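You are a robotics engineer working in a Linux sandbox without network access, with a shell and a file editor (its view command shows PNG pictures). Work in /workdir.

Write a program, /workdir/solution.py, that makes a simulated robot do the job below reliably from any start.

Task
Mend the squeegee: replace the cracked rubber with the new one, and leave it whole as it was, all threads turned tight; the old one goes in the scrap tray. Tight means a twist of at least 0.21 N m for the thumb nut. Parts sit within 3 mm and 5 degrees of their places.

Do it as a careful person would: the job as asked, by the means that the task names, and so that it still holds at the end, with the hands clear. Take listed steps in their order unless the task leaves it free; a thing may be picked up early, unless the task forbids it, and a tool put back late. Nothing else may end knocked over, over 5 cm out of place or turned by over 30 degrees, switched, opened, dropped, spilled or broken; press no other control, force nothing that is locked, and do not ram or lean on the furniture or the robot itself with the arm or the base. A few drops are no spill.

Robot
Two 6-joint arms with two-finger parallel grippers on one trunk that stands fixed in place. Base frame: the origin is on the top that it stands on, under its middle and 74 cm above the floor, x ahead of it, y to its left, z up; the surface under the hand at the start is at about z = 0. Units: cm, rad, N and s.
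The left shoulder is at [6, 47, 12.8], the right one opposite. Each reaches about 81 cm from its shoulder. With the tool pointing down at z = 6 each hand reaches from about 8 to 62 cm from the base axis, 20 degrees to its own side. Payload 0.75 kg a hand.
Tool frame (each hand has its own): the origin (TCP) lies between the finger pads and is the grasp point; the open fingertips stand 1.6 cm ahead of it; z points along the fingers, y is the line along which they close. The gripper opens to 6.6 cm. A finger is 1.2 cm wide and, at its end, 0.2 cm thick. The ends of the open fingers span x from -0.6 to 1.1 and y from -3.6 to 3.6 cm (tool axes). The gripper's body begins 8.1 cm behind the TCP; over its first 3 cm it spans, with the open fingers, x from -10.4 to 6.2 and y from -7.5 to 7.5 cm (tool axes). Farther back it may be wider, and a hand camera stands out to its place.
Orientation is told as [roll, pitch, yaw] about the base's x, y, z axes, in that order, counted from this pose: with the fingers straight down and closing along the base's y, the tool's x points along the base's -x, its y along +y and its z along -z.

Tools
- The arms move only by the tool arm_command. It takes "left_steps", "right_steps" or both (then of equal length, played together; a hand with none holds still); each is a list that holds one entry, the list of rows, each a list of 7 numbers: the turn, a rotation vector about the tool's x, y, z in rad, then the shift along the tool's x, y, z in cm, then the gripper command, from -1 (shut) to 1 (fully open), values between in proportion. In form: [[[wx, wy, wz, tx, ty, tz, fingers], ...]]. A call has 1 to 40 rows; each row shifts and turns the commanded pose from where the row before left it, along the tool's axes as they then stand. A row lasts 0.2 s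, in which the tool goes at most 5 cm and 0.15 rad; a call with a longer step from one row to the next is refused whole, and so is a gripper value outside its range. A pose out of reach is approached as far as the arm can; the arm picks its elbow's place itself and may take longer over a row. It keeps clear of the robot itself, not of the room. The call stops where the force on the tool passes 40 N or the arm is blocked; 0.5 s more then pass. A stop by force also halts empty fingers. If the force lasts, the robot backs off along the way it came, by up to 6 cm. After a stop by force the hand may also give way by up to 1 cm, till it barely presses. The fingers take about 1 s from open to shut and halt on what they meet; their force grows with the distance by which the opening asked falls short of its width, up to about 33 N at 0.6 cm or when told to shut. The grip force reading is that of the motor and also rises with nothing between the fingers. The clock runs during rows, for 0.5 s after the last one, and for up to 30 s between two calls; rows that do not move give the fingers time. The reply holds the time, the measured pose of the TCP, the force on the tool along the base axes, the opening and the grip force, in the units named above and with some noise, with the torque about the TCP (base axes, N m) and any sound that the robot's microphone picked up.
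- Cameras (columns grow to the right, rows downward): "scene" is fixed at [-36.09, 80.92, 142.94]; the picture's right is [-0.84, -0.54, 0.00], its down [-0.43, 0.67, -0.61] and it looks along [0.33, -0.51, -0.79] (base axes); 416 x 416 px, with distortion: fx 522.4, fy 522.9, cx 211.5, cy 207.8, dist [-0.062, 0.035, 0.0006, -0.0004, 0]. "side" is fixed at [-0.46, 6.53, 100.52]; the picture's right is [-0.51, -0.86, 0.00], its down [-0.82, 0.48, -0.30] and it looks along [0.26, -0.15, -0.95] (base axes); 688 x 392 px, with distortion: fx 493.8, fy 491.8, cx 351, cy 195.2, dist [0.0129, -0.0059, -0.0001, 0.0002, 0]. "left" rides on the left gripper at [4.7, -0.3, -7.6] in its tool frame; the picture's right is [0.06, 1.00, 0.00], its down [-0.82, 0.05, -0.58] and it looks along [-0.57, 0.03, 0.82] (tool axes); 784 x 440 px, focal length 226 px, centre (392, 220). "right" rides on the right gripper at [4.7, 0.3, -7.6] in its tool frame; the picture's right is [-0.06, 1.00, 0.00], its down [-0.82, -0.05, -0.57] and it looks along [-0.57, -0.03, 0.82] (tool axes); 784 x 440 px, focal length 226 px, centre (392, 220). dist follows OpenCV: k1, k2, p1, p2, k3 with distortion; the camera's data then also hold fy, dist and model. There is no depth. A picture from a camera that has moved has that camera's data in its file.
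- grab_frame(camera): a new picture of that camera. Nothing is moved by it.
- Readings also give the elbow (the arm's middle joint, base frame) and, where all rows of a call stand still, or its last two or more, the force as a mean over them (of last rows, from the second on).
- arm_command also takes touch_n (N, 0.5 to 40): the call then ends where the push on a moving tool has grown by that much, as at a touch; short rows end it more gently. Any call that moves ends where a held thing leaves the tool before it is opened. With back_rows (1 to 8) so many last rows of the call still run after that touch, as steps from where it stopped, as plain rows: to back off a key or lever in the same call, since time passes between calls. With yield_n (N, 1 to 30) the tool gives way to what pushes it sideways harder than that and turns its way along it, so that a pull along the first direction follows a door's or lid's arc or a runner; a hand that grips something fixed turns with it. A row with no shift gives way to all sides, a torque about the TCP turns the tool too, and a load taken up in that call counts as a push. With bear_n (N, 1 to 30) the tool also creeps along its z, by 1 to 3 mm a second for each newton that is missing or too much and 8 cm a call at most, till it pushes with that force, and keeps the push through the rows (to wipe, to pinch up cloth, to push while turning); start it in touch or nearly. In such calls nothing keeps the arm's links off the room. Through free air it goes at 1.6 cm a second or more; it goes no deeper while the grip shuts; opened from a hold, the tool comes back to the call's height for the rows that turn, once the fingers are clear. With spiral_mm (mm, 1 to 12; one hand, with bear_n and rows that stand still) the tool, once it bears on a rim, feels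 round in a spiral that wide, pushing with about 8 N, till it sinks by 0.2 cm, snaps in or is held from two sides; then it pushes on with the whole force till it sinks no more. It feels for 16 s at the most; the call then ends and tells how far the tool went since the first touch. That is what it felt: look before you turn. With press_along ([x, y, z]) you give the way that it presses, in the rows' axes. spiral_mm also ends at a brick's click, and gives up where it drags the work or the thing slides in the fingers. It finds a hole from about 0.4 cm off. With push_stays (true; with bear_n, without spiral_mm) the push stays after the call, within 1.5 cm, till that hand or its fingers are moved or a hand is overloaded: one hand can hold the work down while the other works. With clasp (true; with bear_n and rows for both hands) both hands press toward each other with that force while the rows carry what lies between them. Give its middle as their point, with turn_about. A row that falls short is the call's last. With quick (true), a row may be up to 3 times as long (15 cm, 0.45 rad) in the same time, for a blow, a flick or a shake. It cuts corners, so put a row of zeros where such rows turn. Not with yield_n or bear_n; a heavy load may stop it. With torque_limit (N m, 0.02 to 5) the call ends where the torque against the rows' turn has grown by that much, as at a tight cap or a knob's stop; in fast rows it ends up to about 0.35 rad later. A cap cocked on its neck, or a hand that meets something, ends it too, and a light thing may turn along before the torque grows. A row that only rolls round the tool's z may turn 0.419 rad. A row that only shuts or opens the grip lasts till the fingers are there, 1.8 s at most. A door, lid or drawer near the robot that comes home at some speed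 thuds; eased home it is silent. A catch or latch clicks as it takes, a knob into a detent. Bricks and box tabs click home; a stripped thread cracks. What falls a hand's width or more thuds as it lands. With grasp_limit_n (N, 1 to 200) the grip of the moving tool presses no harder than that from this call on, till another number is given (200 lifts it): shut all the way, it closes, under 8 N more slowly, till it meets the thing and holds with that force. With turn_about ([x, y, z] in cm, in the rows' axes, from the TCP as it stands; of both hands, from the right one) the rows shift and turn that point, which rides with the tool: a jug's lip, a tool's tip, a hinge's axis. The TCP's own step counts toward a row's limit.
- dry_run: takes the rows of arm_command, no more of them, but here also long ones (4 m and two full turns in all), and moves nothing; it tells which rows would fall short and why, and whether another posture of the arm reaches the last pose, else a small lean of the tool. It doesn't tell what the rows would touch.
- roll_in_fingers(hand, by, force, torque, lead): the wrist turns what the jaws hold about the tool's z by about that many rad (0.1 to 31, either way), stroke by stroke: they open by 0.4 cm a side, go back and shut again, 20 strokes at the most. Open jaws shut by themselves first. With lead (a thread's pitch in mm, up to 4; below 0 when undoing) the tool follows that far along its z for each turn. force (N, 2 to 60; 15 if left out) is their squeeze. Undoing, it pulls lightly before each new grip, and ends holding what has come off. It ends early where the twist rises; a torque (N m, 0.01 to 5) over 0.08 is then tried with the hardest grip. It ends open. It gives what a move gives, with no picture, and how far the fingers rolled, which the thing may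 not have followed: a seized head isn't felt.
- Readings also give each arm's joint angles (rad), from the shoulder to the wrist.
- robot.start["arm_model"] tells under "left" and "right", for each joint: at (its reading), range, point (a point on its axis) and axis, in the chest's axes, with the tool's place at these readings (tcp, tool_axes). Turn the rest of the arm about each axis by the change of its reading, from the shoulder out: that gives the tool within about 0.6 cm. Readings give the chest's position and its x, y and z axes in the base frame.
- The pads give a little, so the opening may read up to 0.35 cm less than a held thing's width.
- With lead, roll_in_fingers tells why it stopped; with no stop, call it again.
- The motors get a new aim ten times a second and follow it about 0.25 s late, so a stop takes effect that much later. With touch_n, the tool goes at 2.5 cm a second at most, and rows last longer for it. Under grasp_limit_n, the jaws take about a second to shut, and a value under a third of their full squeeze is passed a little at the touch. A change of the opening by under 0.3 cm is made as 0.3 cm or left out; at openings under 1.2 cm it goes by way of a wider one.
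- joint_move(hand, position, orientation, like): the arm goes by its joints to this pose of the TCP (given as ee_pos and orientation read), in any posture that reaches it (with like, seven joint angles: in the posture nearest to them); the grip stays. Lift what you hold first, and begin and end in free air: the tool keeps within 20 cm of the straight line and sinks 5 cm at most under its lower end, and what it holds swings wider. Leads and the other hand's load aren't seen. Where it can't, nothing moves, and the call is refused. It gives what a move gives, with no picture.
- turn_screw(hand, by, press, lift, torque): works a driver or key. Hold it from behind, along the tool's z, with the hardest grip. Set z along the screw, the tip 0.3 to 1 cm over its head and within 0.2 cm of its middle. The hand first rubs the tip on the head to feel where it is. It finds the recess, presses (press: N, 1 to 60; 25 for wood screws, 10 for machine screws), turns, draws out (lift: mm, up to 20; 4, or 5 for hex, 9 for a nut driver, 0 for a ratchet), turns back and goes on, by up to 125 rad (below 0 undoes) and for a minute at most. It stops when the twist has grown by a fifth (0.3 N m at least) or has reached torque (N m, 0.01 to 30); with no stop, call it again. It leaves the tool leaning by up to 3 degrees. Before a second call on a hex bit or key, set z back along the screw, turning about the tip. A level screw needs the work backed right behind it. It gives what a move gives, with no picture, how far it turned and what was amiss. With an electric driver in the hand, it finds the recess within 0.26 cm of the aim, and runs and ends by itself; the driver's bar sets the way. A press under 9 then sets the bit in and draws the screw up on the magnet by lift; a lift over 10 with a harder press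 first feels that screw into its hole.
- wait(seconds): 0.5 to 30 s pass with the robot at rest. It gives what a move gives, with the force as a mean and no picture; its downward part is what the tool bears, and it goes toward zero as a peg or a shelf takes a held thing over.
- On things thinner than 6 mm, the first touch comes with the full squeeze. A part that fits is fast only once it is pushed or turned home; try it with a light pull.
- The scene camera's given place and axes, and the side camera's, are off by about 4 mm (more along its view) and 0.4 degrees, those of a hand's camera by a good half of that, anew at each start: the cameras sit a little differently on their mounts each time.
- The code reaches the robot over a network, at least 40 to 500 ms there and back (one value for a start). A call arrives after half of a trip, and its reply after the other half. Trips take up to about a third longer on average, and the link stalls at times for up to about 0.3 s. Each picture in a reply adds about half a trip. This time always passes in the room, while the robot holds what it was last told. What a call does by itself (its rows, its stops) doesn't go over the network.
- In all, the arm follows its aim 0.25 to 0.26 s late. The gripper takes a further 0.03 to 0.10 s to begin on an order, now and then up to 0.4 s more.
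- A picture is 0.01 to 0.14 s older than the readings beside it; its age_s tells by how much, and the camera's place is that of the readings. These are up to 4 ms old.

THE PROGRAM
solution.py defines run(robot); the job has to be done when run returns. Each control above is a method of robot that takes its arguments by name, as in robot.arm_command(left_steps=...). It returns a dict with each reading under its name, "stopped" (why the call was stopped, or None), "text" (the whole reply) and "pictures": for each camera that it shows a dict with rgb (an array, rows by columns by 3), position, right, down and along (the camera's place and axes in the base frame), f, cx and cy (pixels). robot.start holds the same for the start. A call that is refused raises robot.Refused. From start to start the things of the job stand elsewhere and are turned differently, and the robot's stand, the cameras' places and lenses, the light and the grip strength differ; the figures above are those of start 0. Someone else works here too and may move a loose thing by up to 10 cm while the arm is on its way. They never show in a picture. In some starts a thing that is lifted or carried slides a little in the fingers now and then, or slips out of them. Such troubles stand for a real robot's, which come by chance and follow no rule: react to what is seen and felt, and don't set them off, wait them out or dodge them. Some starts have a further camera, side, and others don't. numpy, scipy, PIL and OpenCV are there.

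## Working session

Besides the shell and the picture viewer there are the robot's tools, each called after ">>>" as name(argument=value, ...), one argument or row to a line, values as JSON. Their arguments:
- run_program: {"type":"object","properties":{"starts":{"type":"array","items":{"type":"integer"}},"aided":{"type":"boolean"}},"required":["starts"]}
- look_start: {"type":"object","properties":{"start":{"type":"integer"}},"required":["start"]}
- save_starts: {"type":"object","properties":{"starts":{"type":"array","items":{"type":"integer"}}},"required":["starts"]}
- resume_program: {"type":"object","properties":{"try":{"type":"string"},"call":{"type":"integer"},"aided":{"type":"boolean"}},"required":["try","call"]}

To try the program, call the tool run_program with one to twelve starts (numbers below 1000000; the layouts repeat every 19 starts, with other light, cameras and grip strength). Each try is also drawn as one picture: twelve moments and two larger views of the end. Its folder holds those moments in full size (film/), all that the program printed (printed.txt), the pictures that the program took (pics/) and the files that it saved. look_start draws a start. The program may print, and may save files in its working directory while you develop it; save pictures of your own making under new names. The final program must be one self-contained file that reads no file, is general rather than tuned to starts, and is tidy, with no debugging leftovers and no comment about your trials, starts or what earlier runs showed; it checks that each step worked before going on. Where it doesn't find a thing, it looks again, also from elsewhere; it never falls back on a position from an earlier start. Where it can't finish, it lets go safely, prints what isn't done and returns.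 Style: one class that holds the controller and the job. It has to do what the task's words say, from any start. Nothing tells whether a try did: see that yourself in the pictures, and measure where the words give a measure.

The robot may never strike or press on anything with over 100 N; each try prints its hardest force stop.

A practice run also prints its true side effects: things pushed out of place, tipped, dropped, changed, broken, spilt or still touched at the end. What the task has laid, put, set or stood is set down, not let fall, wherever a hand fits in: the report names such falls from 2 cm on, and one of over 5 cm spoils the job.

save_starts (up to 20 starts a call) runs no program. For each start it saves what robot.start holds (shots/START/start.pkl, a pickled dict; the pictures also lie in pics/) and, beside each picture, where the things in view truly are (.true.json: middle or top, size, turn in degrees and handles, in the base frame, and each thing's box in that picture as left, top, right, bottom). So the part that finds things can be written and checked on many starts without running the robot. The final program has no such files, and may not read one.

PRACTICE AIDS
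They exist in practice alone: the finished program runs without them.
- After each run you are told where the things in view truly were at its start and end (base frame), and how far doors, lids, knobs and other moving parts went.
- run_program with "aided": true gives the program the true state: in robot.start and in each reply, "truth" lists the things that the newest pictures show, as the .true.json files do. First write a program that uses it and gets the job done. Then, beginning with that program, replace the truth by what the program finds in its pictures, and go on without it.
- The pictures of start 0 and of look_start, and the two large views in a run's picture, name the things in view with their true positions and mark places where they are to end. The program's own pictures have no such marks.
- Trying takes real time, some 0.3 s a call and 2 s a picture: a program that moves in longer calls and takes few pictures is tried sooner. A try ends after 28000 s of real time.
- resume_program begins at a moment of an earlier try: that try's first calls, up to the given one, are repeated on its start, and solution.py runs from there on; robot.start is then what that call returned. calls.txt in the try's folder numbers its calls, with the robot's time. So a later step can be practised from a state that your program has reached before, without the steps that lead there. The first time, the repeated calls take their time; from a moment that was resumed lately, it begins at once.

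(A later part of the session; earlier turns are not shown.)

```bash
cd /workdir && sed -n 1,300p src/e_job.py
```

```text
# ---------------------------------------------------------------- the controller and the job

HANDS = {"left": -1, "right": 1}
NUTS = ("nut0", "nut1")
SHAPES = make_shapes()
TIPPINGS = {**dict.fromkeys(NUTS, (180, 90, 45, 135)), **dict.fromkeys(("old", "new", "strip"), (35, -35, 75, -75))}
FORMS = {name: [toppled(form, degrees) for degrees in (0, *TIPPINGS.get(name, ()))] for name, form in SHAPES.items()}
LABELS = {"handle": "squeegee", "old": "cracked rubber", "new": "new rubber", "strip": "clamp strip",
          "nut0": "first thumb nut", "nut1": "second thumb nut", "tray": "scrap tray"}
CLAMP_TOP = PLATE_TOP + RUBBER_THICK + STRIP_THICK
SEATS = {"old": flat(0, -RUBBER_HOLE_Y, PLATE_TOP), "new": flat(0, -RUBBER_HOLE_Y, PLATE_TOP),
         "strip": flat(0, 0, PLATE_TOP + RUBBER_THICK),
         "nut0": flat(-STUD_X, 0, CLAMP_TOP), "nut1": flat(STUD_X, 0, CLAMP_TOP)}
RUBBER_FRONT = -RUBBER_HOLE_Y - RUBBER_WIDTH / 2
PITCH, THREAD_TOP, TIGHT = 0.125, 3.32, 0.21

FULL_GAP, TIP, WRIST = 6.6, 1.72, 20.0
# Fingers, knuckles and body of a hand: boxes with x along its heading, and their heights over the tool's origin.
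HAND = [((-1.5, 1.5, -4.0, 4.0), -TIP), ((-2.4, 2.4, -7.0, 7.0), 3.3), ((-6.2, 10.4, -3.5, 3.5), 8.1)]
# Where a finger passes as it shuts, at its tip and higher up, y counted from the side of the part.
SWEPT = np.r_[list(product(np.linspace(-0.7, 0.9, 5), (0.3, 0.65, 1.0), [TIP - 0.1])),
              list(product(np.linspace(-1.2, 1.2, 7), np.linspace(0.3, 1.6, 4), [TIP - 2.0]))]
LEANING = twist(np.array([0, 0, TIP - PAD, 0, 0.7, 0])) @ frame((0, 0, PAD - TIP))  # the grip that tips a nut
ARM_SPAN, ROLL_RANGE = 59.7, 2.85
EASY, ENOUGH = 4.0, 1.5  # margins of reach
TURNS = np.arange(12) * np.pi / 6
TRAVEL_HEIGHT, HOVER_HEIGHT, LOOKOUT_HEIGHT = 8.7, 13.0, 30.0
POSTS, TAPER = [(0.0, 0.0, 5.5), (6.0, 47.0, 13.0), (6.0, -47.0, 13.0)], 0.35  # the robot's own, as cones: x, y, radius
LOOKOUTS = [(x, side * y) for x, y in ((22.0, 16.0), (42.0, 26.0), (12.0, 26.0)) for side in (1, -1)]
WORKSPACE = box_distance(CELLS, (-5, 68, -65, 65)) < 0
PLAY = np.array([0.003, 0.019, 0.010, 0.004, 0.0055, 0.005])  # lag of each joint behind its aim, from friction

# Standard deviations. An arm's error is six joint offsets, a shift of its foot and a small pose at the tool.
ARM_ERROR = np.r_[[0.04] * 6, 0.8, 0.8, 0.4, [0.0] * 6]
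ARM_DRIFT = np.r_[[0.0007] * 6, [0.01] * 3]
ARM_REST = np.r_[[0.05] * 3, [0.003] * 3]
LYING = np.array([1.0, 1.0, 0.005, 0.001, 0.001, 0.08])
SEATED = np.array([0.06, 0.06, 0.02, 0.003, 0.003, 0.01])
THREADED = np.array([0.01, 0.01, 0.2, 0.002, 0.002, 0.002])
GRIPPED = np.array([0.2, 0.1, 0.4, 0.015, 0.04, 0.015])
ASKEW = np.array([1.0, 1.0, 0.8, 0.15, 0.15, 0.08])
AGREED = 0.35  # the share of a part's edges that has to be met


class Trouble(Exception):
    """A step didn't work out."""


def downward(position, yaw):
    """The pose of a tool that points down, with its camera on the side away from `yaw`."""
    return flat(*position, yaw) @ frame(rotation=POINTING_DOWN)


def heading(tool):
    return yaw_of(tool) + np.pi


def raised(pose, height):
    return frame((0, 0, height)) @ pose


def shortfall(margin, wanted, needed):
    """A cost that grows gently as a margin falls below what is wanted, and steeply below what is needed."""
    return np.maximum(wanted - margin, 0) ** 2 + 100 * np.maximum(needed - margin, 0)


def seen_from(x, y, yaw, point):
    """A point of the top in the frames that lie at x, y and are turned by yaw."""
    cos, sin = np.cos(yaw), np.sin(yaw)
    return np.stack([(point[0] - x) * cos + (point[1] - y) * sin, (point[1] - y) * cos - (point[0] - x) * sin], -1)


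def board_gap(board, box, x, y, z, yaw):
    """The room between the leaflet's leaning board and a box whose underside lies at this pose."""
    above = (-BOARD_WIDTH / 2, BOARD_WIDTH / 2, BOARD_LEAN * min(z / BOARD_HEIGHT, 1.0), BOARD_LEAN + 1)
    cos, sin = np.cos(yaw), np.sin(yaw)
    gaps = [box_distance(seen_from(*board[:2, 3], yaw_of(board), (x + u * cos - v * sin, y + u * sin + v * cos)), above)
            for u, v in product(box[:2], box[2:])]
    gaps += [box_distance(seen_from(x, y, yaw, carry(board, (u, v, 0))), box) for u, v in product(above[:2], above[2:])]
    return np.min(gaps, axis=0) + 10 * max(z - BOARD_HEIGHT, 0)


class Mender:
    def __init__(self, robot):
        self.robot, start = robot, robot.start
        chest = frame(start["chest position"], np.array(start["chest axes"]).T)
        self.bodies, self.arms, self.slots, size = {}, {}, {}, 0
        for name, length in [(hand, len(ARM_ERROR)) for hand in HANDS] + [(part, 6) for part in SHAPES]:
            self.slots[name], size = slice(size, size + length), size + length
        self.doubt = np.zeros((size, size))
        for name, side in HANDS.items():
            chain, picture = make_chain(start["arm_model"][name], chest), start["pictures"][name]
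            mount = fit_mount(make_view(picture, camera_pose(picture)), start[name + "_finger_gap"],
                              inverse(chain.tool) @ camera_pose(picture))
            self.arms[name] = Record(name=name, side=side, chain=chain, shoulder=chain.points[1], mount=mount,
                                     error=np.zeros(len(ARM_ERROR)), grip=1.0, aim=chain.at, play=PLAY, drags=[], knows=set(),
                                     lag_doubt=np.array([np.diag([play, play / 3]) ** 2 for play in PLAY]))
            self.bodies[name] = Record(shape=None, pose=chain.tool, parent=None)
            self.forget(self.slots[name], ARM_ERROR)
        self.read(start)
        self.fixed_cameras = [camera for camera, picture in start["pictures"].items()
                              if camera == "scene" or camera == "side" and -picture["along"][2] > 0.55]
        self.board, self.failed_grips = None, []
        self.missing, self.seen, self.fallen = ["tray", "new", "handle"], set(), set()
        self.tightenings, self.unchecked = dict.fromkeys(NUTS, 0), ["handle", "tray"]
        for name in self.missing:
            self.assume(name, None, np.eye(4))
        for name in ("old", "strip", *NUTS):
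            self.assume(name, "handle", SEATS[name])

    # ------------------------------------------------------------ what is known

    def forget(self, slot, spread):
        self.doubt[slot, :], self.doubt[:, slot] = 0.0, 0.0
        self.doubt[slot, slot] = np.diag(np.square(spread))

    def assume(self, name, parent, pose):
        """Note a part at this pose on its parent: a hand, the handle, the tray, or None for the top."""
        spread = {None: LYING, "tray": LYING, "handle": THREADED if name in NUTS else SEATED}.get(parent, GRIPPED)
        form = self.bodies[name].shape if name in self.bodies and self.tipped(name) else SHAPES[name]
        self.bodies[name] = Record(shape=form, pose=pose, rest=pose, parent=parent, spread=spread)
        self.forget(self.slots[name], spread)

    def hand_over(self, name, parent):
        """Note that a part, where it is, now belongs to this hand or tray."""
        self.assume(name, parent, inverse(self.where(parent)) @ self.where(name))

    def lose(self, name):
        """Note that a part has got away, so that it has to be found and picked up."""
        pose, self.bodies[name].shape = self.where(name), SHAPES[name]
        self.assume(name, None, flat(*pose[:2, 3], yaw=yaw_of(pose)))
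        self.missing.append(name)
        self.seen.add(name)
        self.fallen.add(name)

    def loosen(self, name, share):
        """Allow for a part having shifted by that share of its spread."""
        slot = self.slots[name]
        self.doubt[slot, slot] += np.diag((share * self.bodies[name].spread) ** 2)

    def where(self, name):
        return placed(self.bodies, name)

    def on(self, name):
        return self.bodies[name].parent

    def tipped(self, name):
        return self.bodies[name].shape.tipped

    def root(self, name):
        return lineage(self.bodies, name)[-1]

    def held_by(self, arm):
        return next((name for name in SHAPES if self.on(name) == arm.name), None)

    def footprint(self, name):
        covered = name == "handle" and "handle" in (self.on("old"), self.on("new"))
        return (-LENGTH / 2, LENGTH / 2, RUBBER_FRONT, RIDGE_BACK) if covered else SHAPES[name].box

    def read(self, reply):
        """Take in a reply's readings; the finely read position sharpens the coarsely read joint angles."""
        for name, arm in self.arms.items():
            angles = np.array(reply[name + "_joint angles"])[JOINTS]
            pose, slope = forward(arm.chain, angles)
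            arm.angles = angles + np.linalg.pinv(slope[:3]) @ carry(inverse(pose), reply[name + "_ee_pos"])
            arm.gap, arm.twist = reply[name + "_finger_gap"], reply[name + "_ft_torque"][2]
            self.bodies[name].pose = self.tool_at(arm, arm.angles)
        return reply

    # ------------------------------------------------------------ what an arm can reach

    @staticmethod
    def tool_at(arm, angles):
        return frame(arm.error[6:9]) @ forward(arm.chain, angles + arm.error[:6])[0] @ twist(arm.error[9:])

    @staticmethod
    def bearing(arm, x, y):
        return np.arctan2(y - arm.shoulder[1], x - arm.shoulder[0])

    def angles_for(self, arm, pose, guess=None):
        """Joint readings that put the tool truly at this pose, or None if it is out of reach."""
        if guess is None:
            bearing = self.bearing(arm, *pose[:2, 3])
            guess = np.array([arm.side * bearing, 0.2, 1.6, 0.0, 1.4, arm.side * wrap(bearing - heading(pose))])
        angles, short = solve(arm.chain, frame(-arm.error[6:9]) @ pose @ inverse(twist(arm.error[9:])), guess)
        angles = angles - arm.error[:6]
        inside = (angles > arm.chain.range[:, 0] + 0.04) & (angles < arm.chain.range[:, 1] - 0.04)
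        return angles if short < 0.01 and inside.all() else None

    def clearance(self, arm, x, y, z, yaw):
        """The room that a hand and its load have from the robot's own posts and, with a margin, from the leaflet."""
        boxes, gaps, name = list(HAND), [], self.held_by(arm)
        if name:
            behind, _, below = self.bodies[name].pose[:3, 3]
            boxes.append((np.subtract(SHAPES[name].box, (behind, behind, 0, 0)), -below))
        for box, height in boxes:
            gaps += [box_distance(seen_from(x, y, yaw, place), box) - radius + TAPER * (z + height) for *place, radius in POSTS]
            if self.board is not None:
                gaps.append(board_gap(self.board, box, x, y, z + height, yaw) - 2.0)
        return np.min(gaps, axis=0)

    def ease(self, arm, x, y, z, yaw):
        """The least margin, in cm, that the arm has with its tool pointing down there."""
        stretch = np.hypot(np.hypot(x - arm.shoulder[0], y - arm.shoulder[1]), z + WRIST - arm.shoulder[2])
        roll = abs(wrap(self.bearing(arm, x, y) - yaw))
        return np.minimum(np.minimum(ARM_SPAN - stretch, 20 * (ROLL_RANGE - roll)), self.clearance(arm, x, y, z, yaw))

    def ease_at(self, arm, tool):
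        return self.ease(arm, *tool[:3, 3], heading(tool))

    def near(self, arm, tool):
        """The pose nearest to this one that is within the arm's reach and clear of the posts and the leaflet."""
        place, z, shoulder = tool[:2, 3], tool[2, 3], arm.shoulder[:2]
        limit = np.sqrt((ARM_SPAN - 1) ** 2 - (z + WRIST - arm.shoulder[2]) ** 2)
        for _ in range(4):
            gaps = self.clearance(arm, *(place + [(0, 0), (0.1, 0), (0, 0.1)]).T, z, heading(tool))
            place = place - min(gaps[0], 0) * unit(gaps[1:] - gaps[0])
            place = shoulder + (place - shoulder) * min(1, limit / np.linalg.norm(place - shoulder))
        roll = wrap(self.bearing(arm, *place) - heading(tool))
        return frame((*place, z), flat(yaw=roll - np.clip(roll, -ROLL_RANGE, ROLL_RANGE))[:3, :3] @ tool[:3, :3])

    # ------------------------------------------------------------ moving

    def play_rows(self, arm, rows, aim, **options):
        """Play rows (turn, shift) that lead the arm's aim to these angles. Gives why it was stopped, or None."""
        rows = [[*map(float, row), arm.grip] for row in rows]
        for first in range(0, len(rows), 40):
            reply = self.read(self.robot.arm_command(**{arm.name + "_steps": [rows[first:first + 40]]}, **options))
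            if reply["stopped"] or "bear_n" in options:
                self.halted(arm)
                return reply["stopped"]
        arm.aim = aim
        if abs(aim - arm.angles).max() > 0.12:
            self.halted(arm)
        return None

    @staticmethod
    def halted(arm):
        """An arm that is stopped, or kept off the robot itself, aims at where it has got to."""
        arm.aim = arm.angles
        arm.lag_doubt[:, 0, :], arm.lag_doubt[:, :, 0] = 0.0, 0.0
        arm.lag_doubt[:, 0, 0] = arm.play ** 2

    def send(self, arm, aims, **options):
        """Lead the arm's aim through these joint angles."""
        poses, rows = [forward(arm.chain, angles)[0] for angles in [arm.aim, *aims]], []
        for before, after in zip(poses, poses[1:]):
            whole = untwist(inverse(before) @ after)
            count = int(max(np.linalg.norm(whole[:3]) / 4.9, np.linalg.norm(whole[3:]) / 0.148)) + 1
            rows += [np.r_[whole[3:], whole[:3] @ twist(whole * i / count)[:3, :3]] / count for i in range(count)]
        return self.play_rows(arm, rows, aims[-1], **options)

    def roll_to(self, arm, roll, pace=0.41, **options):
        """Roll the wrist to this angle; a larger one is clockwise as seen from above."""
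        angle = roll - arm.side * arm.aim[5]
        count = int(abs(angle) / pace) + 1
        aim = np.r_[arm.aim[:5], arm.side * roll]
        return self.play_rows(arm, [(0, 0, angle / count, 0, 0, 0)] * count, aim, **options)

    def move(self, arm, pose, pace=4.0, detour=False, touching=False):
        """Go straight to a pose, each joint's aim running ahead by its friction lag and easing off at the end."""
        goal, here = self.angles_for(arm, pose), self.where(arm.name)
        if goal is None:
            raise Trouble(f"a place is out of the {arm.name} arm's reach")
        length = np.linalg.norm(pose[:3, 3] - here[:3, 3])
        count = int(max(length / pace, abs(goal - arm.angles).max() / 0.14)) + 1
        path = [arm.angles]
        for share in np.arange(1, count) / count:
            between = arm.angles + share * (goal - arm.angles)
            straight = frame(here[:3, 3] + share * (pose[:3, 3] - here[:3, 3]), self.tool_at(arm, between)[:3, :3])
            angles = self.angles_for(arm, self.near(arm, straight) if detour else straight, between)
            path.append(between if angles is None else angles)
        path = np.array(path + [goal])
        changes = np.diff(path, axis=0)
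        ways = np.sign(changes) * (abs(changes) * count > 3e-4)
        aims = [path[0] + ways[0] * arm.play, *(path[1:] + ways * arm.play)]
        stopped = self.send(arm, aims + aims[-1:] * 2 + [goal])
        if stopped:
            raise Trouble(f"the {arm.name} arm was stopped ({stopped})")
        if touching:
            return
        if np.linalg.norm(pose[:3, 3] - self.where(arm.name)[:3, 3]) > min(1.3 + 0.3 * length, 4.0):
            self.halted(arm)
            raise Trouble(f"the {arm.name} arm fell short of its aim")
        self.learn_lag(arm, goal, ways[-1], changes[-1])

    @staticmethod
    def learn_lag(arm, goal, ways, speeds):
        """Update each joint's aim and lag from how far it ended from its goal."""
        arm.lag_doubt += np.diag([1.0, 0.5]) * ((0.02 * PLAY + 0.03 * abs(speeds)) ** 2)[:, None, None]
        lens = np.c_[abs(ways), -ways]
        shared = np.einsum("jab,jb->ja", arm.lag_doubt, lens)
        gain = shared / ((shared * lens).sum(1) + (0.0006 + 0.05 * abs(speeds)) ** 2)[:, None]
        change = gain * (arm.angles - goal)[:, None]
        arm.lag_doubt -= gain[:, :, None] * shared[:, None, :]
        arm.aim, arm.play = goal + change[:, 0], np.clip(arm.play + change[:, 1], 0.3 * PLAY, 2 * PLAY)

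    def miss(self, arm, pose):
```

```bash
cd /workdir && sed -n 300,562p src/e_job.py
```

```text
    def miss(self, arm, pose):
        """How far the tool is from a pose, heights counting half and turns as at the studs."""
        return np.linalg.norm(untwist(inverse(pose) @ self.where(arm.name)) * [1, 1, 0.5, 3, 3, STUD_X])

    def reach(self, arm, pose, within, pace=1.5):
        """Move till the tool is that near to the pose."""
        for _ in range(4):
            if self.miss(arm, pose) > within:
                self.move(arm, pose, pace)

    def rise(self, arm):
        here = self.where(arm.name)
        if here[2, 3] < TRAVEL_HEIGHT - 0.8:
            self.move(arm, downward((*here[:2, 3], TRAVEL_HEIGHT), heading(here)), 1.5)

    def travel(self, arm, pose):
        """Go to a pose, or above it if it lies low, over the parts and with the other arm out of the way."""
        self.park(next(other for other in self.arms.values() if other is not arm))
        self.rise(arm)
        self.move(arm, self.near(arm, raised(pose, max(TRAVEL_HEIGHT - pose[2, 3], 0))), detour=True)

    def park(self, arm):
        rest = downward((arm.shoulder[0] + 24, arm.shoulder[1], 24), 0.0)
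        if self.miss(arm, rest) > 5:
            self.rise(arm)
            self.move(arm, rest, detour=True)

    def press(self, arm, depth):
        """Bear down by aiming that far under the tool."""
        goal = self.angles_for(arm, raised(self.where(arm.name), -depth), arm.angles)
        if goal is None:
            raise Trouble(f"the {arm.name} arm can't bear down here")
        change = goal - arm.angles
        self.send(arm, [goal + np.sign(change) * arm.play * (abs(change) > 0.1 * abs(change).max())] * 3)

    def set_gap(self, arm, gap):
        arm.grip = float(np.clip(2 * gap / FULL_GAP - 1, -1, 1))
        self.send(arm, [arm.aim] * 3)

    def open_for(self, arm, name):
        self.set_gap(arm, self.bodies[name].shape.width + 1.1)

    def grips(self, arm, name):
        """Whether the fingers' gap suits a part; one that lay askew may have turned between them."""
        width = SHAPES[name].width
        return (width - 0.6 if self.bodies[name].shape.steady else 0.4) < arm.gap < width + 0.25

    def shut_on(self, arm, name):
        self.set_gap(arm, 0.0)
        self.loosen(self.root(name), 0.15)
        if not self.grips(arm, name):
            raise Trouble(f"the fingers missed the {LABELS[name]}")

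    def let_go(self, arm, name):
        self.send(arm, [arm.angles] * 2)
        self.open_for(arm, name)

    # ------------------------------------------------------------ looking

    def fixed_views(self):
        pictures = [self.robot.grab_frame(camera=camera)["pictures"][camera] for camera in self.fixed_cameras]
        return [make_view(picture, camera_pose(picture)) for picture in pictures]

    def view_from(self, arm):
        """A new picture from a hand; what was known of the arm's error has aged since the last one."""
        picture, own = self.robot.grab_frame(camera=arm.name)["pictures"][arm.name], self.slots[arm.name]
        arm.error[9:] = 0.0
        self.forget(slice(own.start + 9, own.stop), ARM_REST)
        self.doubt[own, own] += np.diag(np.r_[ARM_DRIFT, np.zeros(6)] ** 2)
        self.bodies[arm.name].pose = self.tool_at(arm, arm.angles)
        view = make_view(picture, self.where(arm.name) @ arm.mount)
        mask_fingers(view, arm.mount, arm.gap)
        return view

    def stage(self, arm, root):
        """Copies of a hand, its camera, what it holds, and a part with all that lies on it."""
        bodies = {name: Record(**vars(body)) for name, body in self.bodies.items() if self.root(name) in (root, arm.name)}
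        return {**bodies, "camera": Record(shape=None, pose=arm.mount, parent=arm.name)}

    def match(self, arm, view, root, guess=None):
        """Fit the hand, what it holds, and a part with all that lies on it to a view. Nothing is taken over yet.

        A guess (shape, pose, spread) replaces what was known of the part.
        """
        bodies = self.stage(arm, root)
        parts = [name for name in SHAPES if name in bodies]
        doubt, lens = self.doubt.copy(), np.zeros((6 + 6 * len(parts), len(self.doubt)))
        lens[:6, self.slots[arm.name]] = np.c_[forward(arm.chain, arm.angles + arm.error[:6])[1],
                                               np.r_[bodies[arm.name].pose[:3, :3].T, np.zeros((3, 3))], np.eye(6)]
        expected = {arm.name: bodies[arm.name].pose}
        for i, name in enumerate(parts, 1):
            slot, body = self.slots[name], bodies[name]
            lens[6 * i:6 * i + 6, slot] = np.eye(6)
            if name == root and guess is not None:
                body.shape, body.pose, body.spread = guess
            elif body.parent == "handle":
                body.pose = raised(SEATS[name], (body.pose[2, 3] - CLAMP_TOP) * (name in NUTS))
            expected[name] = body.rest if body.parent == arm.name else body.pose
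            if name == root and guess is None:
                doubt[slot, slot] += np.diag((0.05 * body.spread) ** 2)
            else:
                doubt[slot, :], doubt[:, slot] = 0.0, 0.0
                doubt[slot, slot] = np.diag(body.spread ** 2)
        fit = fit_scene(view, bodies, expected, lens @ doubt @ lens.T)
        if fit:
            fit.lens, fit.parts, fit.before = lens, parts, doubt
        return fit

    def accept(self, arm, fit):
        """Take a fit over: a Kalman update of both arms' errors and of the parts' poses."""
        prior = fit.lens @ fit.before @ fit.lens.T
        gain = np.linalg.solve(prior, fit.lens @ fit.before).T
        change, doubt = gain @ fit.steps, fit.before - gain @ (prior - fit.doubt) @ gain.T
        self.doubt = (doubt + doubt.T) / 2
        for name, each in self.arms.items():
            each.error += change[self.slots[name]]
            each.shoulder = each.chain.points[1] + each.error[6:9]
            self.bodies[name].pose = self.tool_at(each, each.angles)
        arm.error[9:] += untwist(inverse(self.where(arm.name)) @ fit.bodies[arm.name].pose)
        for name in SHAPES:
            self.bodies[name].pose = self.bodies[name].pose @ twist(change[self.slots[name]])
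        for name in [arm.name] + fit.parts:
            self.bodies[name] = fit.bodies[name]

    def shows(self, arm, *names, root=None):
        """Correct, from a new picture, parts that should be nearly where they are thought to be. Tells if they are."""
        fit = self.match(arm, self.view_from(arm), root or self.root(names[0]))
        if min(agreement(fit, name) for name in names) < AGREED:
            return False
        self.accept(arm, fit)
        return True

    def track(self, arm, *names, root=None):
        if not self.shows(arm, *names, root=root):
            raise Trouble(f"the {LABELS[names[0]]} doesn't show where it should be")

    def patches(self, name):
        """What a part looks like from above, as patches for `search`."""
        if name != "handle":
            return [(SHAPES[name].paint, SHAPES[name].top, *SHAPES[name].box)]
        rubbers = [SHAPES[rubber].paint for rubber in ("old", "new") if self.on(rubber) == "handle"]
        ends, edge = (-LENGTH / 2, LENGTH / 2), STRIP_WIDTH / 2
        return ([("brown", 2.0, *ends, edge if rubbers else PLATE_FRONT, RIDGE_BACK)]
                + [(paint, 1.8, *ends, RUBBER_FRONT, -edge if self.on("strip") == "handle" else edge) for paint in rubbers])

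    def locate(self, view, name, allowed, lift=0.0):
        """Where in the allowed cells a part shows best if it lies that far above the top, and how well."""
        if not allowed.any():
            return None, 0.0
        others = [carry(self.where(other), SHAPES[other].edges["point"]) for other in SHAPES if self.on(other) in HANDS]
        others += [carry(self.where(twin), SHAPES[twin].edges["point"] * (2, 2, 1)) for twin in NUTS
                   if name in NUTS and twin != name and twin not in self.missing]
        view = blanked(view, others + ([] if self.board is None else [carry(self.board, board_rim(1.0))]))
        if name == "strip":
            return search_holes(view, STRIP_THICK + lift, allowed)
        return search(view, [(paint, height + lift, *box) for paint, height, *box in self.patches(name)], allowed)

    def guesses(self, view, name, lift):
        """The forms and poses that a part may have near its last place, going by its colours; the least changed come first."""
        known = self.where(name)
        guess, score = self.locate(view, name, np.linalg.norm(CELLS - known[:2, 3], axis=-1) < 14, lift)
        if score < 0.15:
            return []
        forms = [form for form in FORMS[name] if form.steady or lift]
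        if name in NUTS:
            return [(form, flat(*guess[:2, 3], lift, yaw_of(known) + turn)) for form in forms for turn in ([0] if form.round else TURNS)]
        ways = [guess @ flat(0, 0, lift), guess @ flat(0, sum(self.footprint(name)[2:]), lift, np.pi)]
        ways.sort(key=lambda way: abs(wrap(yaw_of(way) - yaw_of(known))))
        return [(form, way) for form in forms for way in ways[:1 if name in ("tray", "strip") else 2]]

    def sight(self, arm, name):
        """Find a loose part in a new picture, even if it lies some way off or, after a fall, on something else."""
        view = self.view_from(arm)
        fits = [self.match(arm, view, name)]
        fits += [self.match(arm, view, name, (*guess, LYING)) for guess in self.guesses(view, name, 0.0)]
        if name in self.fallen and max(agreement(fit, name) for fit in fits) < 0.85:
            guesses = [guess for lift in (0.3, 1.5, 2.7, 3.9) for guess in self.guesses(view, name, lift)]
            askew = max((self.match(arm, view, name, (*guess, ASKEW)) for guess in guesses), key=lambda fit: support(fit, name), default=None)
            if askew:
                body = askew.bodies[name]
                fits.append(self.match(arm, view, name, (*levelled(SHAPES[name], body.pose @ body.shape.lie), ASKEW)))
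        fit = fits[np.argmax([support(fit, name) * (1 - 0.03 * min(rank, 3)) for rank, fit in enumerate(fits)])]
        if agreement(fit, name) < AGREED:
            return False
        self.accept(arm, fit)
        arm.knows.add(name)
        return True

    def survey(self):
        """Clear the fixed cameras' view, and find the leaflet, which the hands must not touch."""
        for arm in self.arms.values():
            self.park(arm)
        views = self.fixed_views()
        board, score = search_board(views)
        if score > 0.35:
            self.board = board
        return views

    def overviews(self, places):
        """Ever more laborious sets of views of the top, at last from high over each of these places."""
        yield self.fixed_views()
        yield self.survey()
        for place in places:
            arm = min(self.arms.values(), key=lambda arm: np.linalg.norm(place - arm.shoulder[:2]))
            self.travel(arm, downward((*place, LOOKOUT_HEIGHT), self.bearing(arm, *place)))
            yield [self.view_from(arm)]

    def leads(self, name):
        """Places where a part may lie: where it was last, then where it shows in ever new views."""
        last = [self.where(name)] * (name in self.seen)
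        yield from last
        for views in self.overviews([pose[:2, 3] for pose in last] + LOOKOUTS):
            found = [self.locate(view, name, WORKSPACE & in_range(view)) for view in views]
            guess, score = max(found, key=lambda result: result[1])
            if score > 0.35:
                yield guess

    def hover(self, arm, name, yaw):
        """Go to where the camera overlooks a part; a nut is seen from nearer and more aslant."""
        box = self.footprint(name)
        middle = carry(self.where(name), (0, (box[2] + box[3]) / 2, 0))
        height, back = (TRAVEL_HEIGHT, 5.0) if name in NUTS else (HOVER_HEIGHT, 1.5)
        self.travel(arm, downward((*middle[:2], height), yaw) @ frame((back, 0, 0)))

    def vantage(self, name):
        """The arm and heading that overlook a part most easily, across its length."""
        pose = self.where(name)
        return max(((arm, yaw_of(pose) + turn) for arm in self.arms.values() for turn in (np.pi / 2, -np.pi / 2)),
                   key=lambda way: self.ease(way[0], *pose[:2, 3], HOVER_HEIGHT, way[1]))

    def find(self, name):
        last = self.where(name)
        for guess in self.leads(name):
            self.assume(name, None, guess)
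            self.loosen(name, 1.5)
            arm, yaw = self.vantage(name)
            self.hover(arm, name, yaw)
            if self.sight(arm, name):
                self.missing.remove(name)
                self.seen.add(name)
                return self.settle(name)
        self.assume(name, None, last)
        raise Trouble(f"the {LABELS[name]} can't be found")

    def settle(self, name):
        """Note a part that has fallen onto its own seat, or the cracked rubber that has fallen into the tray, as lying there."""
        if name not in self.fallen or self.tipped(name):
            return
        ends = np.array([(0, 0, 0)] if name in NUTS else [(x, 0, 0) for x in (-LENGTH / 2, LENGTH / 2)])
        off = abs(carry(inverse(self.where("handle") @ SEATS[name]) @ self.where(name), ends) - ends).max(0)
        in_tray = carry(inverse(self.where("tray")) @ self.where(name), SHAPES[name].edges["point"])
        if (off < (0.6, 0.6, 1.2 if name in NUTS else 0.35)).all():
            self.assume(name, "handle", raised(SEATS[name], off[2] * (name in NUTS)))
            self.fallen.remove(name)
        elif name == "old" and box_distance(in_tray, SHAPES["tray"].box).max() < 0 and in_tray[:, 2].max() < TRAY_HEIGHT:
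            self.hand_over(name, "tray")
            self.fallen.remove(name)

    def miss_part(self, name):
        self.missing.append(name)
        for arm in self.arms.values():
            arm.knows.discard(name)
        raise Trouble(f"the {LABELS[name]} isn't where it was")
```

```bash
cd /workdir && sed -n 1,250p src/f_job.py
```

```text
    # ------------------------------------------------------------ planning

    def grip_pose(self, name, yaw):
        """The tool's pose for gripping a part in its middle, with a heading as near to `yaw` as it allows."""
        part, form = self.where(name), self.bodies[name].shape
        turn = yaw - yaw_of(part)
        return part @ downward((0, 0, TIP + form.tips), turn if form.round else turn - wrap(turn, np.pi))

    def goals(self, name):
        """The poses in which a part may end."""
        if name == "old":
            return [self.where("tray") @ flat(0, 0, TRAY_FLOOR, turn) for turn in (0, np.pi)]
        return [self.where("handle") @ SEATS[name] @ flat(yaw=turn) for turn in (TURNS if name in NUTS else [0])]

    def strain(self, arm, tool):
        """A cost for working near the limits of an arm's reach."""
        return shortfall(self.ease_at(arm, tool), EASY, 0.3)

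    def effort(self, arm, tool):
        """A small cost that prefers, of equally easy ways, the one nearest to where a hand is."""
        roll = wrap(self.bearing(arm, *tool[:2, 3]) - heading(tool))
        return 0.01 * np.linalg.norm(tool[:2, 3] - self.where(arm.name)[:2, 3]) + 0.1 * abs(roll - arm.side * arm.angles[5])

    def hindrance(self, name, tool):
        """A cost for fingers that would come down on another part, and for each like grip that has failed."""
        across = SWEPT + (0, self.bodies[name].shape.width / 2, 0)
        fingers = carry(tool, np.r_[across, across * (1, -1, 1)])
        hit = any(in_solid(self.bodies[other].shape, carry(inverse(self.where(other)), fingers)).any() for other in SHAPES if other != name)
        alike = [np.linalg.norm(untwist(inverse(tool) @ failed) * [1, 1, 1, 3, 3, 3]) < 2 for failed in self.failed_grips]
        return 30 * hit + 6 * sum(alike)

    def plan(self, name, goals):
        """The easiest way to take a part, and whether that grip gets it to a goal without setting it down."""
        part, ways = self.where(name), []
        form = self.bodies[name].shape
        turns, shifts = TURNS if form.round else (0, np.pi), [0] if name in NUTS else (0, -3, 3, -6, 6, -7.5, 7.5)
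        lifts = np.arange(0, form.edges["point"][:, 2].max() - form.tips - 0.3, 0.25)
        for arm, turn, shift, lift in product(self.arms.values(), turns, shifts, lifts):
            tool = self.grip_pose(name, yaw_of(part) + turn) @ frame((shift, 0, -lift))
            start = self.strain(arm, tool) + self.effort(arm, tool) + self.hindrance(name, tool) + abs(shift) + 10 * lift
            end = min((self.strain(arm, goal @ inverse(part) @ tool) for goal in goals), default=0.0)
            ways.append(Record(arm=arm, tool=tool, start=start, end=end + abs(shift) * bool(goals)))
        by_halves = min(way.end for way in ways) + 8
        way = min(ways, key=lambda way: way.start + min(way.end, by_halves))
        return way, way.end < by_halves

    def room_map(self):
        """For each cell of the top: its distance from the known things and from any others that show."""
        cells = np.dstack([CELLS, np.zeros(CELLS.shape[:2])])
        gaps = [box_distance(carry(inverse(self.where(name)), cells), self.footprint(name)) - 10 * (name in self.missing)
                for name in SHAPES if self.on(name) is None and name in self.seen]
        gaps += [np.linalg.norm(CELLS - (x, y), axis=-1) - radius for x, y, radius in POSTS]
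        if self.board is not None:
            gaps.append(box_distance(carry(inverse(self.board), cells), (-BOARD_WIDTH / 2, BOARD_WIDTH / 2, 0, BOARD_DEPTH)) - 4.0)
        room = np.min(gaps, axis=0)
        strange = np.any([not_bare(view) for view in self.fixed_views()], axis=0) & (room > 4)
        strange = cv2.morphologyEx(strange.astype(np.uint8), cv2.MORPH_OPEN, np.ones((4, 4), np.uint8))
        return np.minimum(room, cv2.distanceTransform(1 - strange, cv2.DIST_L2, 5) * CELL).astype(np.float32)

    def free_spot(self, arm, name, goals):
        """A free place on the top for the held part, from which it can be taken on to one of the goals."""
        room, part, tool = self.room_map(), self.where(name), self.where(arm.name)
        turn, best, (x, y) = heading(tool) - yaw_of(part), (np.inf, None), CELLS[::2, ::2].transpose(2, 0, 1)
        half = int(LENGTH / 2 / CELL) + 1
        around = np.stack(np.meshgrid(*[np.arange(-half, half + 1) * CELL] * 2, [0.0], indexing="ij"), -1)[:, :, 0]
        ends = [(max(self.ease(other, *carry(goal, (0, 0, TIP)), yaw_of(goal) + flip) for goal in goals), other, flip)
                for other in self.arms.values() for flip in (0, np.pi) if goals] or [(EASY, arm, turn)]
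        onward = [(other, flip) for end, other, flip in ends if end >= min(max(end[0] for end in ends), ENOUGH)]
        shared = np.max([np.hypot(x - each.shoulder[0], y - each.shoulder[1]) for each in self.arms.values()], axis=0) < ARM_SPAN + 2
        general = 0.1 * np.hypot(x - part[0, 3], y - part[1, 3]) + np.maximum(12 - x, 0) + 1.5 * shared
        for change in np.arange(-12, 12) * np.pi / 12:
            yaw = yaw_of(part) + change
            covered = (box_distance(carry(flat(yaw=-yaw), around), SHAPES[name].box) < 0.1).astype(np.uint8)
            dx, dy, _ = carry(flat(yaw=change), tool[:3, 3] - part[:3, 3])
            ease = np.minimum(self.ease(arm, x + dx, y + dy, TIP, yaw + turn),
                              np.max([self.ease(other, x, y, TIP, yaw + flip) for other, flip in onward], axis=0))
            cost = general + 0.5 * abs(change) + shortfall(cv2.erode(room, covered)[::2, ::2], 4.0, 1.5) + shortfall(ease, EASY, 1.2) / 2
            cell = np.unravel_index(cost.argmin(), cost.shape)
            best = min(best, (cost[cell], flat(x[cell], y[cell], yaw=yaw)), key=lambda spot: spot[0])
        return best[1]

    def tipping_spot(self, arm):
        """A free place on the top for a nut, with room for the hand to lean both ways across the arm."""
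        (x, y), here = CELLS[::2, ::2].transpose(2, 0, 1), self.where(arm.name)
        yaw = self.bearing(arm, x, y) + np.pi / 2
        steps = np.arange(-15, 19, 3.0)[:, None, None]
        xs, ys = x + steps * np.cos(yaw), y + steps * np.sin(yaw)
        room = sample(self.room_map(), np.stack([ys - CELLS[0, 0, 1], xs - CELLS[0, 0, 0]], -1) / CELL).min(0)
        cost = (shortfall(room, 8.0, 5.0) + shortfall(self.ease(arm, xs, ys, TIP, yaw).min(0), 2 * EASY, 1.2)
                + 0.1 * np.hypot(x - here[0, 3], y - here[1, 3]) + np.maximum(12 - xs.min(0), 0))
        cell = np.unravel_index(cost.argmin(), cost.shape)
        return flat(x[cell], y[cell], yaw=yaw[cell])

    # ------------------------------------------------------------ taking and putting

    def overlook(self, arm, name, yaw):
        """Look at a part from above; if it has been moved, the plan has to be made anew."""
        root, before, tipped = self.root(name), self.where(name), self.tipped(name)
        self.hover(arm, root, yaw)
        if not self.sight(arm, root):
            self.miss_part(root)
        if np.linalg.norm(self.where(name)[:2, 3] - before[:2, 3]) > 4 or abs(self.tipped(name) - tipped) > 25:
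            raise Trouble(f"the {LABELS[root]} has been moved")

    def approach(self, arm, name, yaw, offset=np.eye(4)):
        """Bring the open fingers round a part, with that offset from the plain grip."""
        self.open_for(arm, name)
        self.overlook(arm, name, yaw)
        self.travel(arm, self.grip_pose(name, yaw) @ offset)
        for height in (3.5, 0.0):
            self.reach(arm, raised(self.grip_pose(name, yaw) @ offset, height), 0.25)
            self.track(arm, name)
        self.reach(arm, self.grip_pose(name, yaw) @ offset, 0.15)
        if self.miss(arm, self.grip_pose(name, yaw) @ offset) > 0.5:
            raise Trouble(f"the fingers don't get round the {LABELS[name]}")

    def take(self, arm, name, tool):
        root, yaw = self.root(name), heading(tool)
        self.failed_grips.append(tool)
        self.approach(arm, name, yaw, inverse(self.grip_pose(name, yaw)) @ tool)
        self.shut_on(arm, name)
        self.failed_grips.pop()
        self.hold(arm, name)
        self.move(arm, raised(self.where(arm.name), STUD_TOP + 1.0 - self.where(name)[2, 3]), 0.7)
        self.loosen(root, 0.3)
        self.check_hold(arm, name)

    def hold(self, arm, name):
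        if self.bodies[name].shape.round:
            self.bodies[name].pose = self.bodies[name].pose @ flat(yaw=heading(self.where(arm.name)) - yaw_of(self.where(name)))
        self.hand_over(name, arm.name)
        self.fallen.discard(name)
        if name in ("old", "new") and not self.tipped(name):
            self.bodies[name].shape = rubber(SHAPES[name].paint, min(arm.gap + 0.05, RUBBER_WIDTH))

    def check_hold(self, arm, name):
        if not self.grips(arm, name):
            raise Trouble(f"the {LABELS[name]} has slipped out")
        self.shows(arm, name)

    def tool_for(self, name, pose):
        """The tool's pose that puts the held part at this pose."""
        return pose @ inverse(self.bodies[name].pose)

    def set_down(self, arm, name, pose, parent=None):
        self.travel(arm, self.tool_for(name, pose))
        self.check_hold(arm, name)
        self.reach(arm, self.tool_for(name, raised(pose, 1.2)), 0.3)
        self.move(arm, self.tool_for(name, raised(pose, -0.1)), 0.5, touching=True)
        self.let_go(arm, name)
        lying = flat(*self.where(name)[:2, 3], pose[2, 3], yaw_of(self.where(name)))
        self.assume(name, parent, inverse(self.where(parent)) @ lying if parent else lying)
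        self.seen.add(name)
        self.rise(arm)
        self.check_place(arm, name)

    def check_place(self, arm, name):
        if not (self.bodies[name].shape.steady and self.shows(arm, name)):
            self.lose(name)
            raise Trouble(f"the {LABELS[name]} doesn't lie where it was put")

    def set_aside(self, arm, name, goals=()):
        """Put the held part on a free place; if it is held on edge, lean it so that it comes to lie flat."""
        needs_room = name in NUTS and (self.tipped(name) or self.bodies[name].pose[2, 2] > -0.9)
        spot = self.tipping_spot(arm) if needs_room else self.free_spot(arm, name, goals)
        if arm.gap < 0.65 * SHAPES[name].width:
            spot = spot @ twist(np.array([0, 0, 0.4, -0.5 * np.sign(self.tipped(name)), 0, 0]))
        self.set_down(arm, name, spot)

    def peek(self, arm, name, root, goal):
        """With a part in the hand, look past it at where it is to go."""
        tool, view = self.tool_for(name, raised(goal, STUD_TOP + 2.5 - goal[2, 3])), self.view_from(arm)

        def merit(pose):
            bodies = self.stage(arm, root)
            bodies[arm.name].pose = pose
            edges = outline(view, bodies)
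            along, across = (((edges.owner != name) & (edges.lengthwise == way)).sum() for way in (True, False))
            return min(along, 25) + min(across, 80) - 4 * np.linalg.norm(pose[:2, 3] - tool[:2, 3])

        shifts = [(2.0, 0.0, 0.0)] if name in NUTS else product((4.0, 7.0), (-7.0, -4.0, 4.0, 7.0), [0.0])
        self.travel(arm, max((self.near(arm, tool @ frame(shift)) for shift in shifts), key=merit))
        self.check_hold(arm, name)
        if not self.sight(arm, root):
            self.miss_part(root)

    def easiest_goal(self, arm, name):
        tools = [self.tool_for(name, goal) for goal in self.goals(name)]
        return int(np.argmin([self.strain(arm, tool) + self.effort(arm, tool) for tool in tools]))

    def lay_in_tray(self, arm, name):
        choice = self.easiest_goal(arm, name)
        self.peek(arm, name, "tray", self.goals(name)[choice])
        self.set_down(arm, name, self.goals(name)[choice], "tray")

    def is_under(self, arm, name, height):
        """Look whether the held part has got under that height at its studs."""
        self.loosen("handle", 0.1)
        self.track(arm, name, root="handle")
        holes = [(0, 0, 0)] if name in NUTS else [(x, 0, 0) for x in (-STUD_X, STUD_X)]
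        return carry(inverse(self.where("handle")) @ self.where(name), holes)[:, 2].max() < height

    def sinks(self, arm, name, at):
        """Lower the held part over the studs; if it lands on their tops, feel round for its holes."""
        for height in (STUD_TOP - 0.55, STUD_TOP - 0.9):
            self.move(arm, at(height), 0.25, touching=True)
            if not self.is_under(arm, name, height + 0.3):
                before = self.where(arm.name)
                self.play_rows(arm, [np.zeros(6)] * 3, arm.aim, bear_n=4, spiral_mm=4)
                dragged = (self.where(arm.name) - before)[:2, 3]
                if np.linalg.norm(dragged) > 0.4:
                    self.bodies["handle"].pose = flat(*dragged) @ self.where("handle")
                self.loosen("handle", 0.3)
                return self.is_under(arm, name, STUD_TOP - 0.6)
        return True

    def slip_on(self, arm, name):
        """Line the held part's holes up with the studs, lower it over them, and let it go on its seat."""
        choice = self.easiest_goal(arm, name)

        def at(height):
            goal = self.goals(name)[choice]
            return self.tool_for(name, raised(goal, height - goal[2, 3]))

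        for _ in range(2):
            self.peek(arm, name, "handle", self.goals(name)[choice])
            self.travel(arm, at(STUD_TOP))
            self.reach(arm, at(STUD_TOP + 0.8), 0.2)
            for _ in range(5):
                self.track(arm, "handle", name)
                if self.miss(arm, at(STUD_TOP + 0.3)) < 0.07:
                    break
                self.reach(arm, at(STUD_TOP + 0.3), 0.06)
            if self.sinks(arm, name, at):
                break
        else:
            raise Trouble(f"the {LABELS[name]} doesn't go over the studs")
        height = THREAD_TOP if name in NUTS else SEATS[name][2, 3]
        self.move(arm, raised(self.where(arm.name), height - 0.05 - self.where(name)[2, 3]), 0.5, touching=True)
        self.let_go(arm, name)
        self.assume(name, "handle", raised(SEATS[name], height - SEATS[name][2, 3]))
        self.loosen("handle", 0.3)
        self.rise(arm)
        self.check_place(arm, name)

    def take_off(self, name):
        way, _ = self.plan(name, [])
        self.take(way.arm, name, way.tool)
        self.set_aside(way.arm, name)
```

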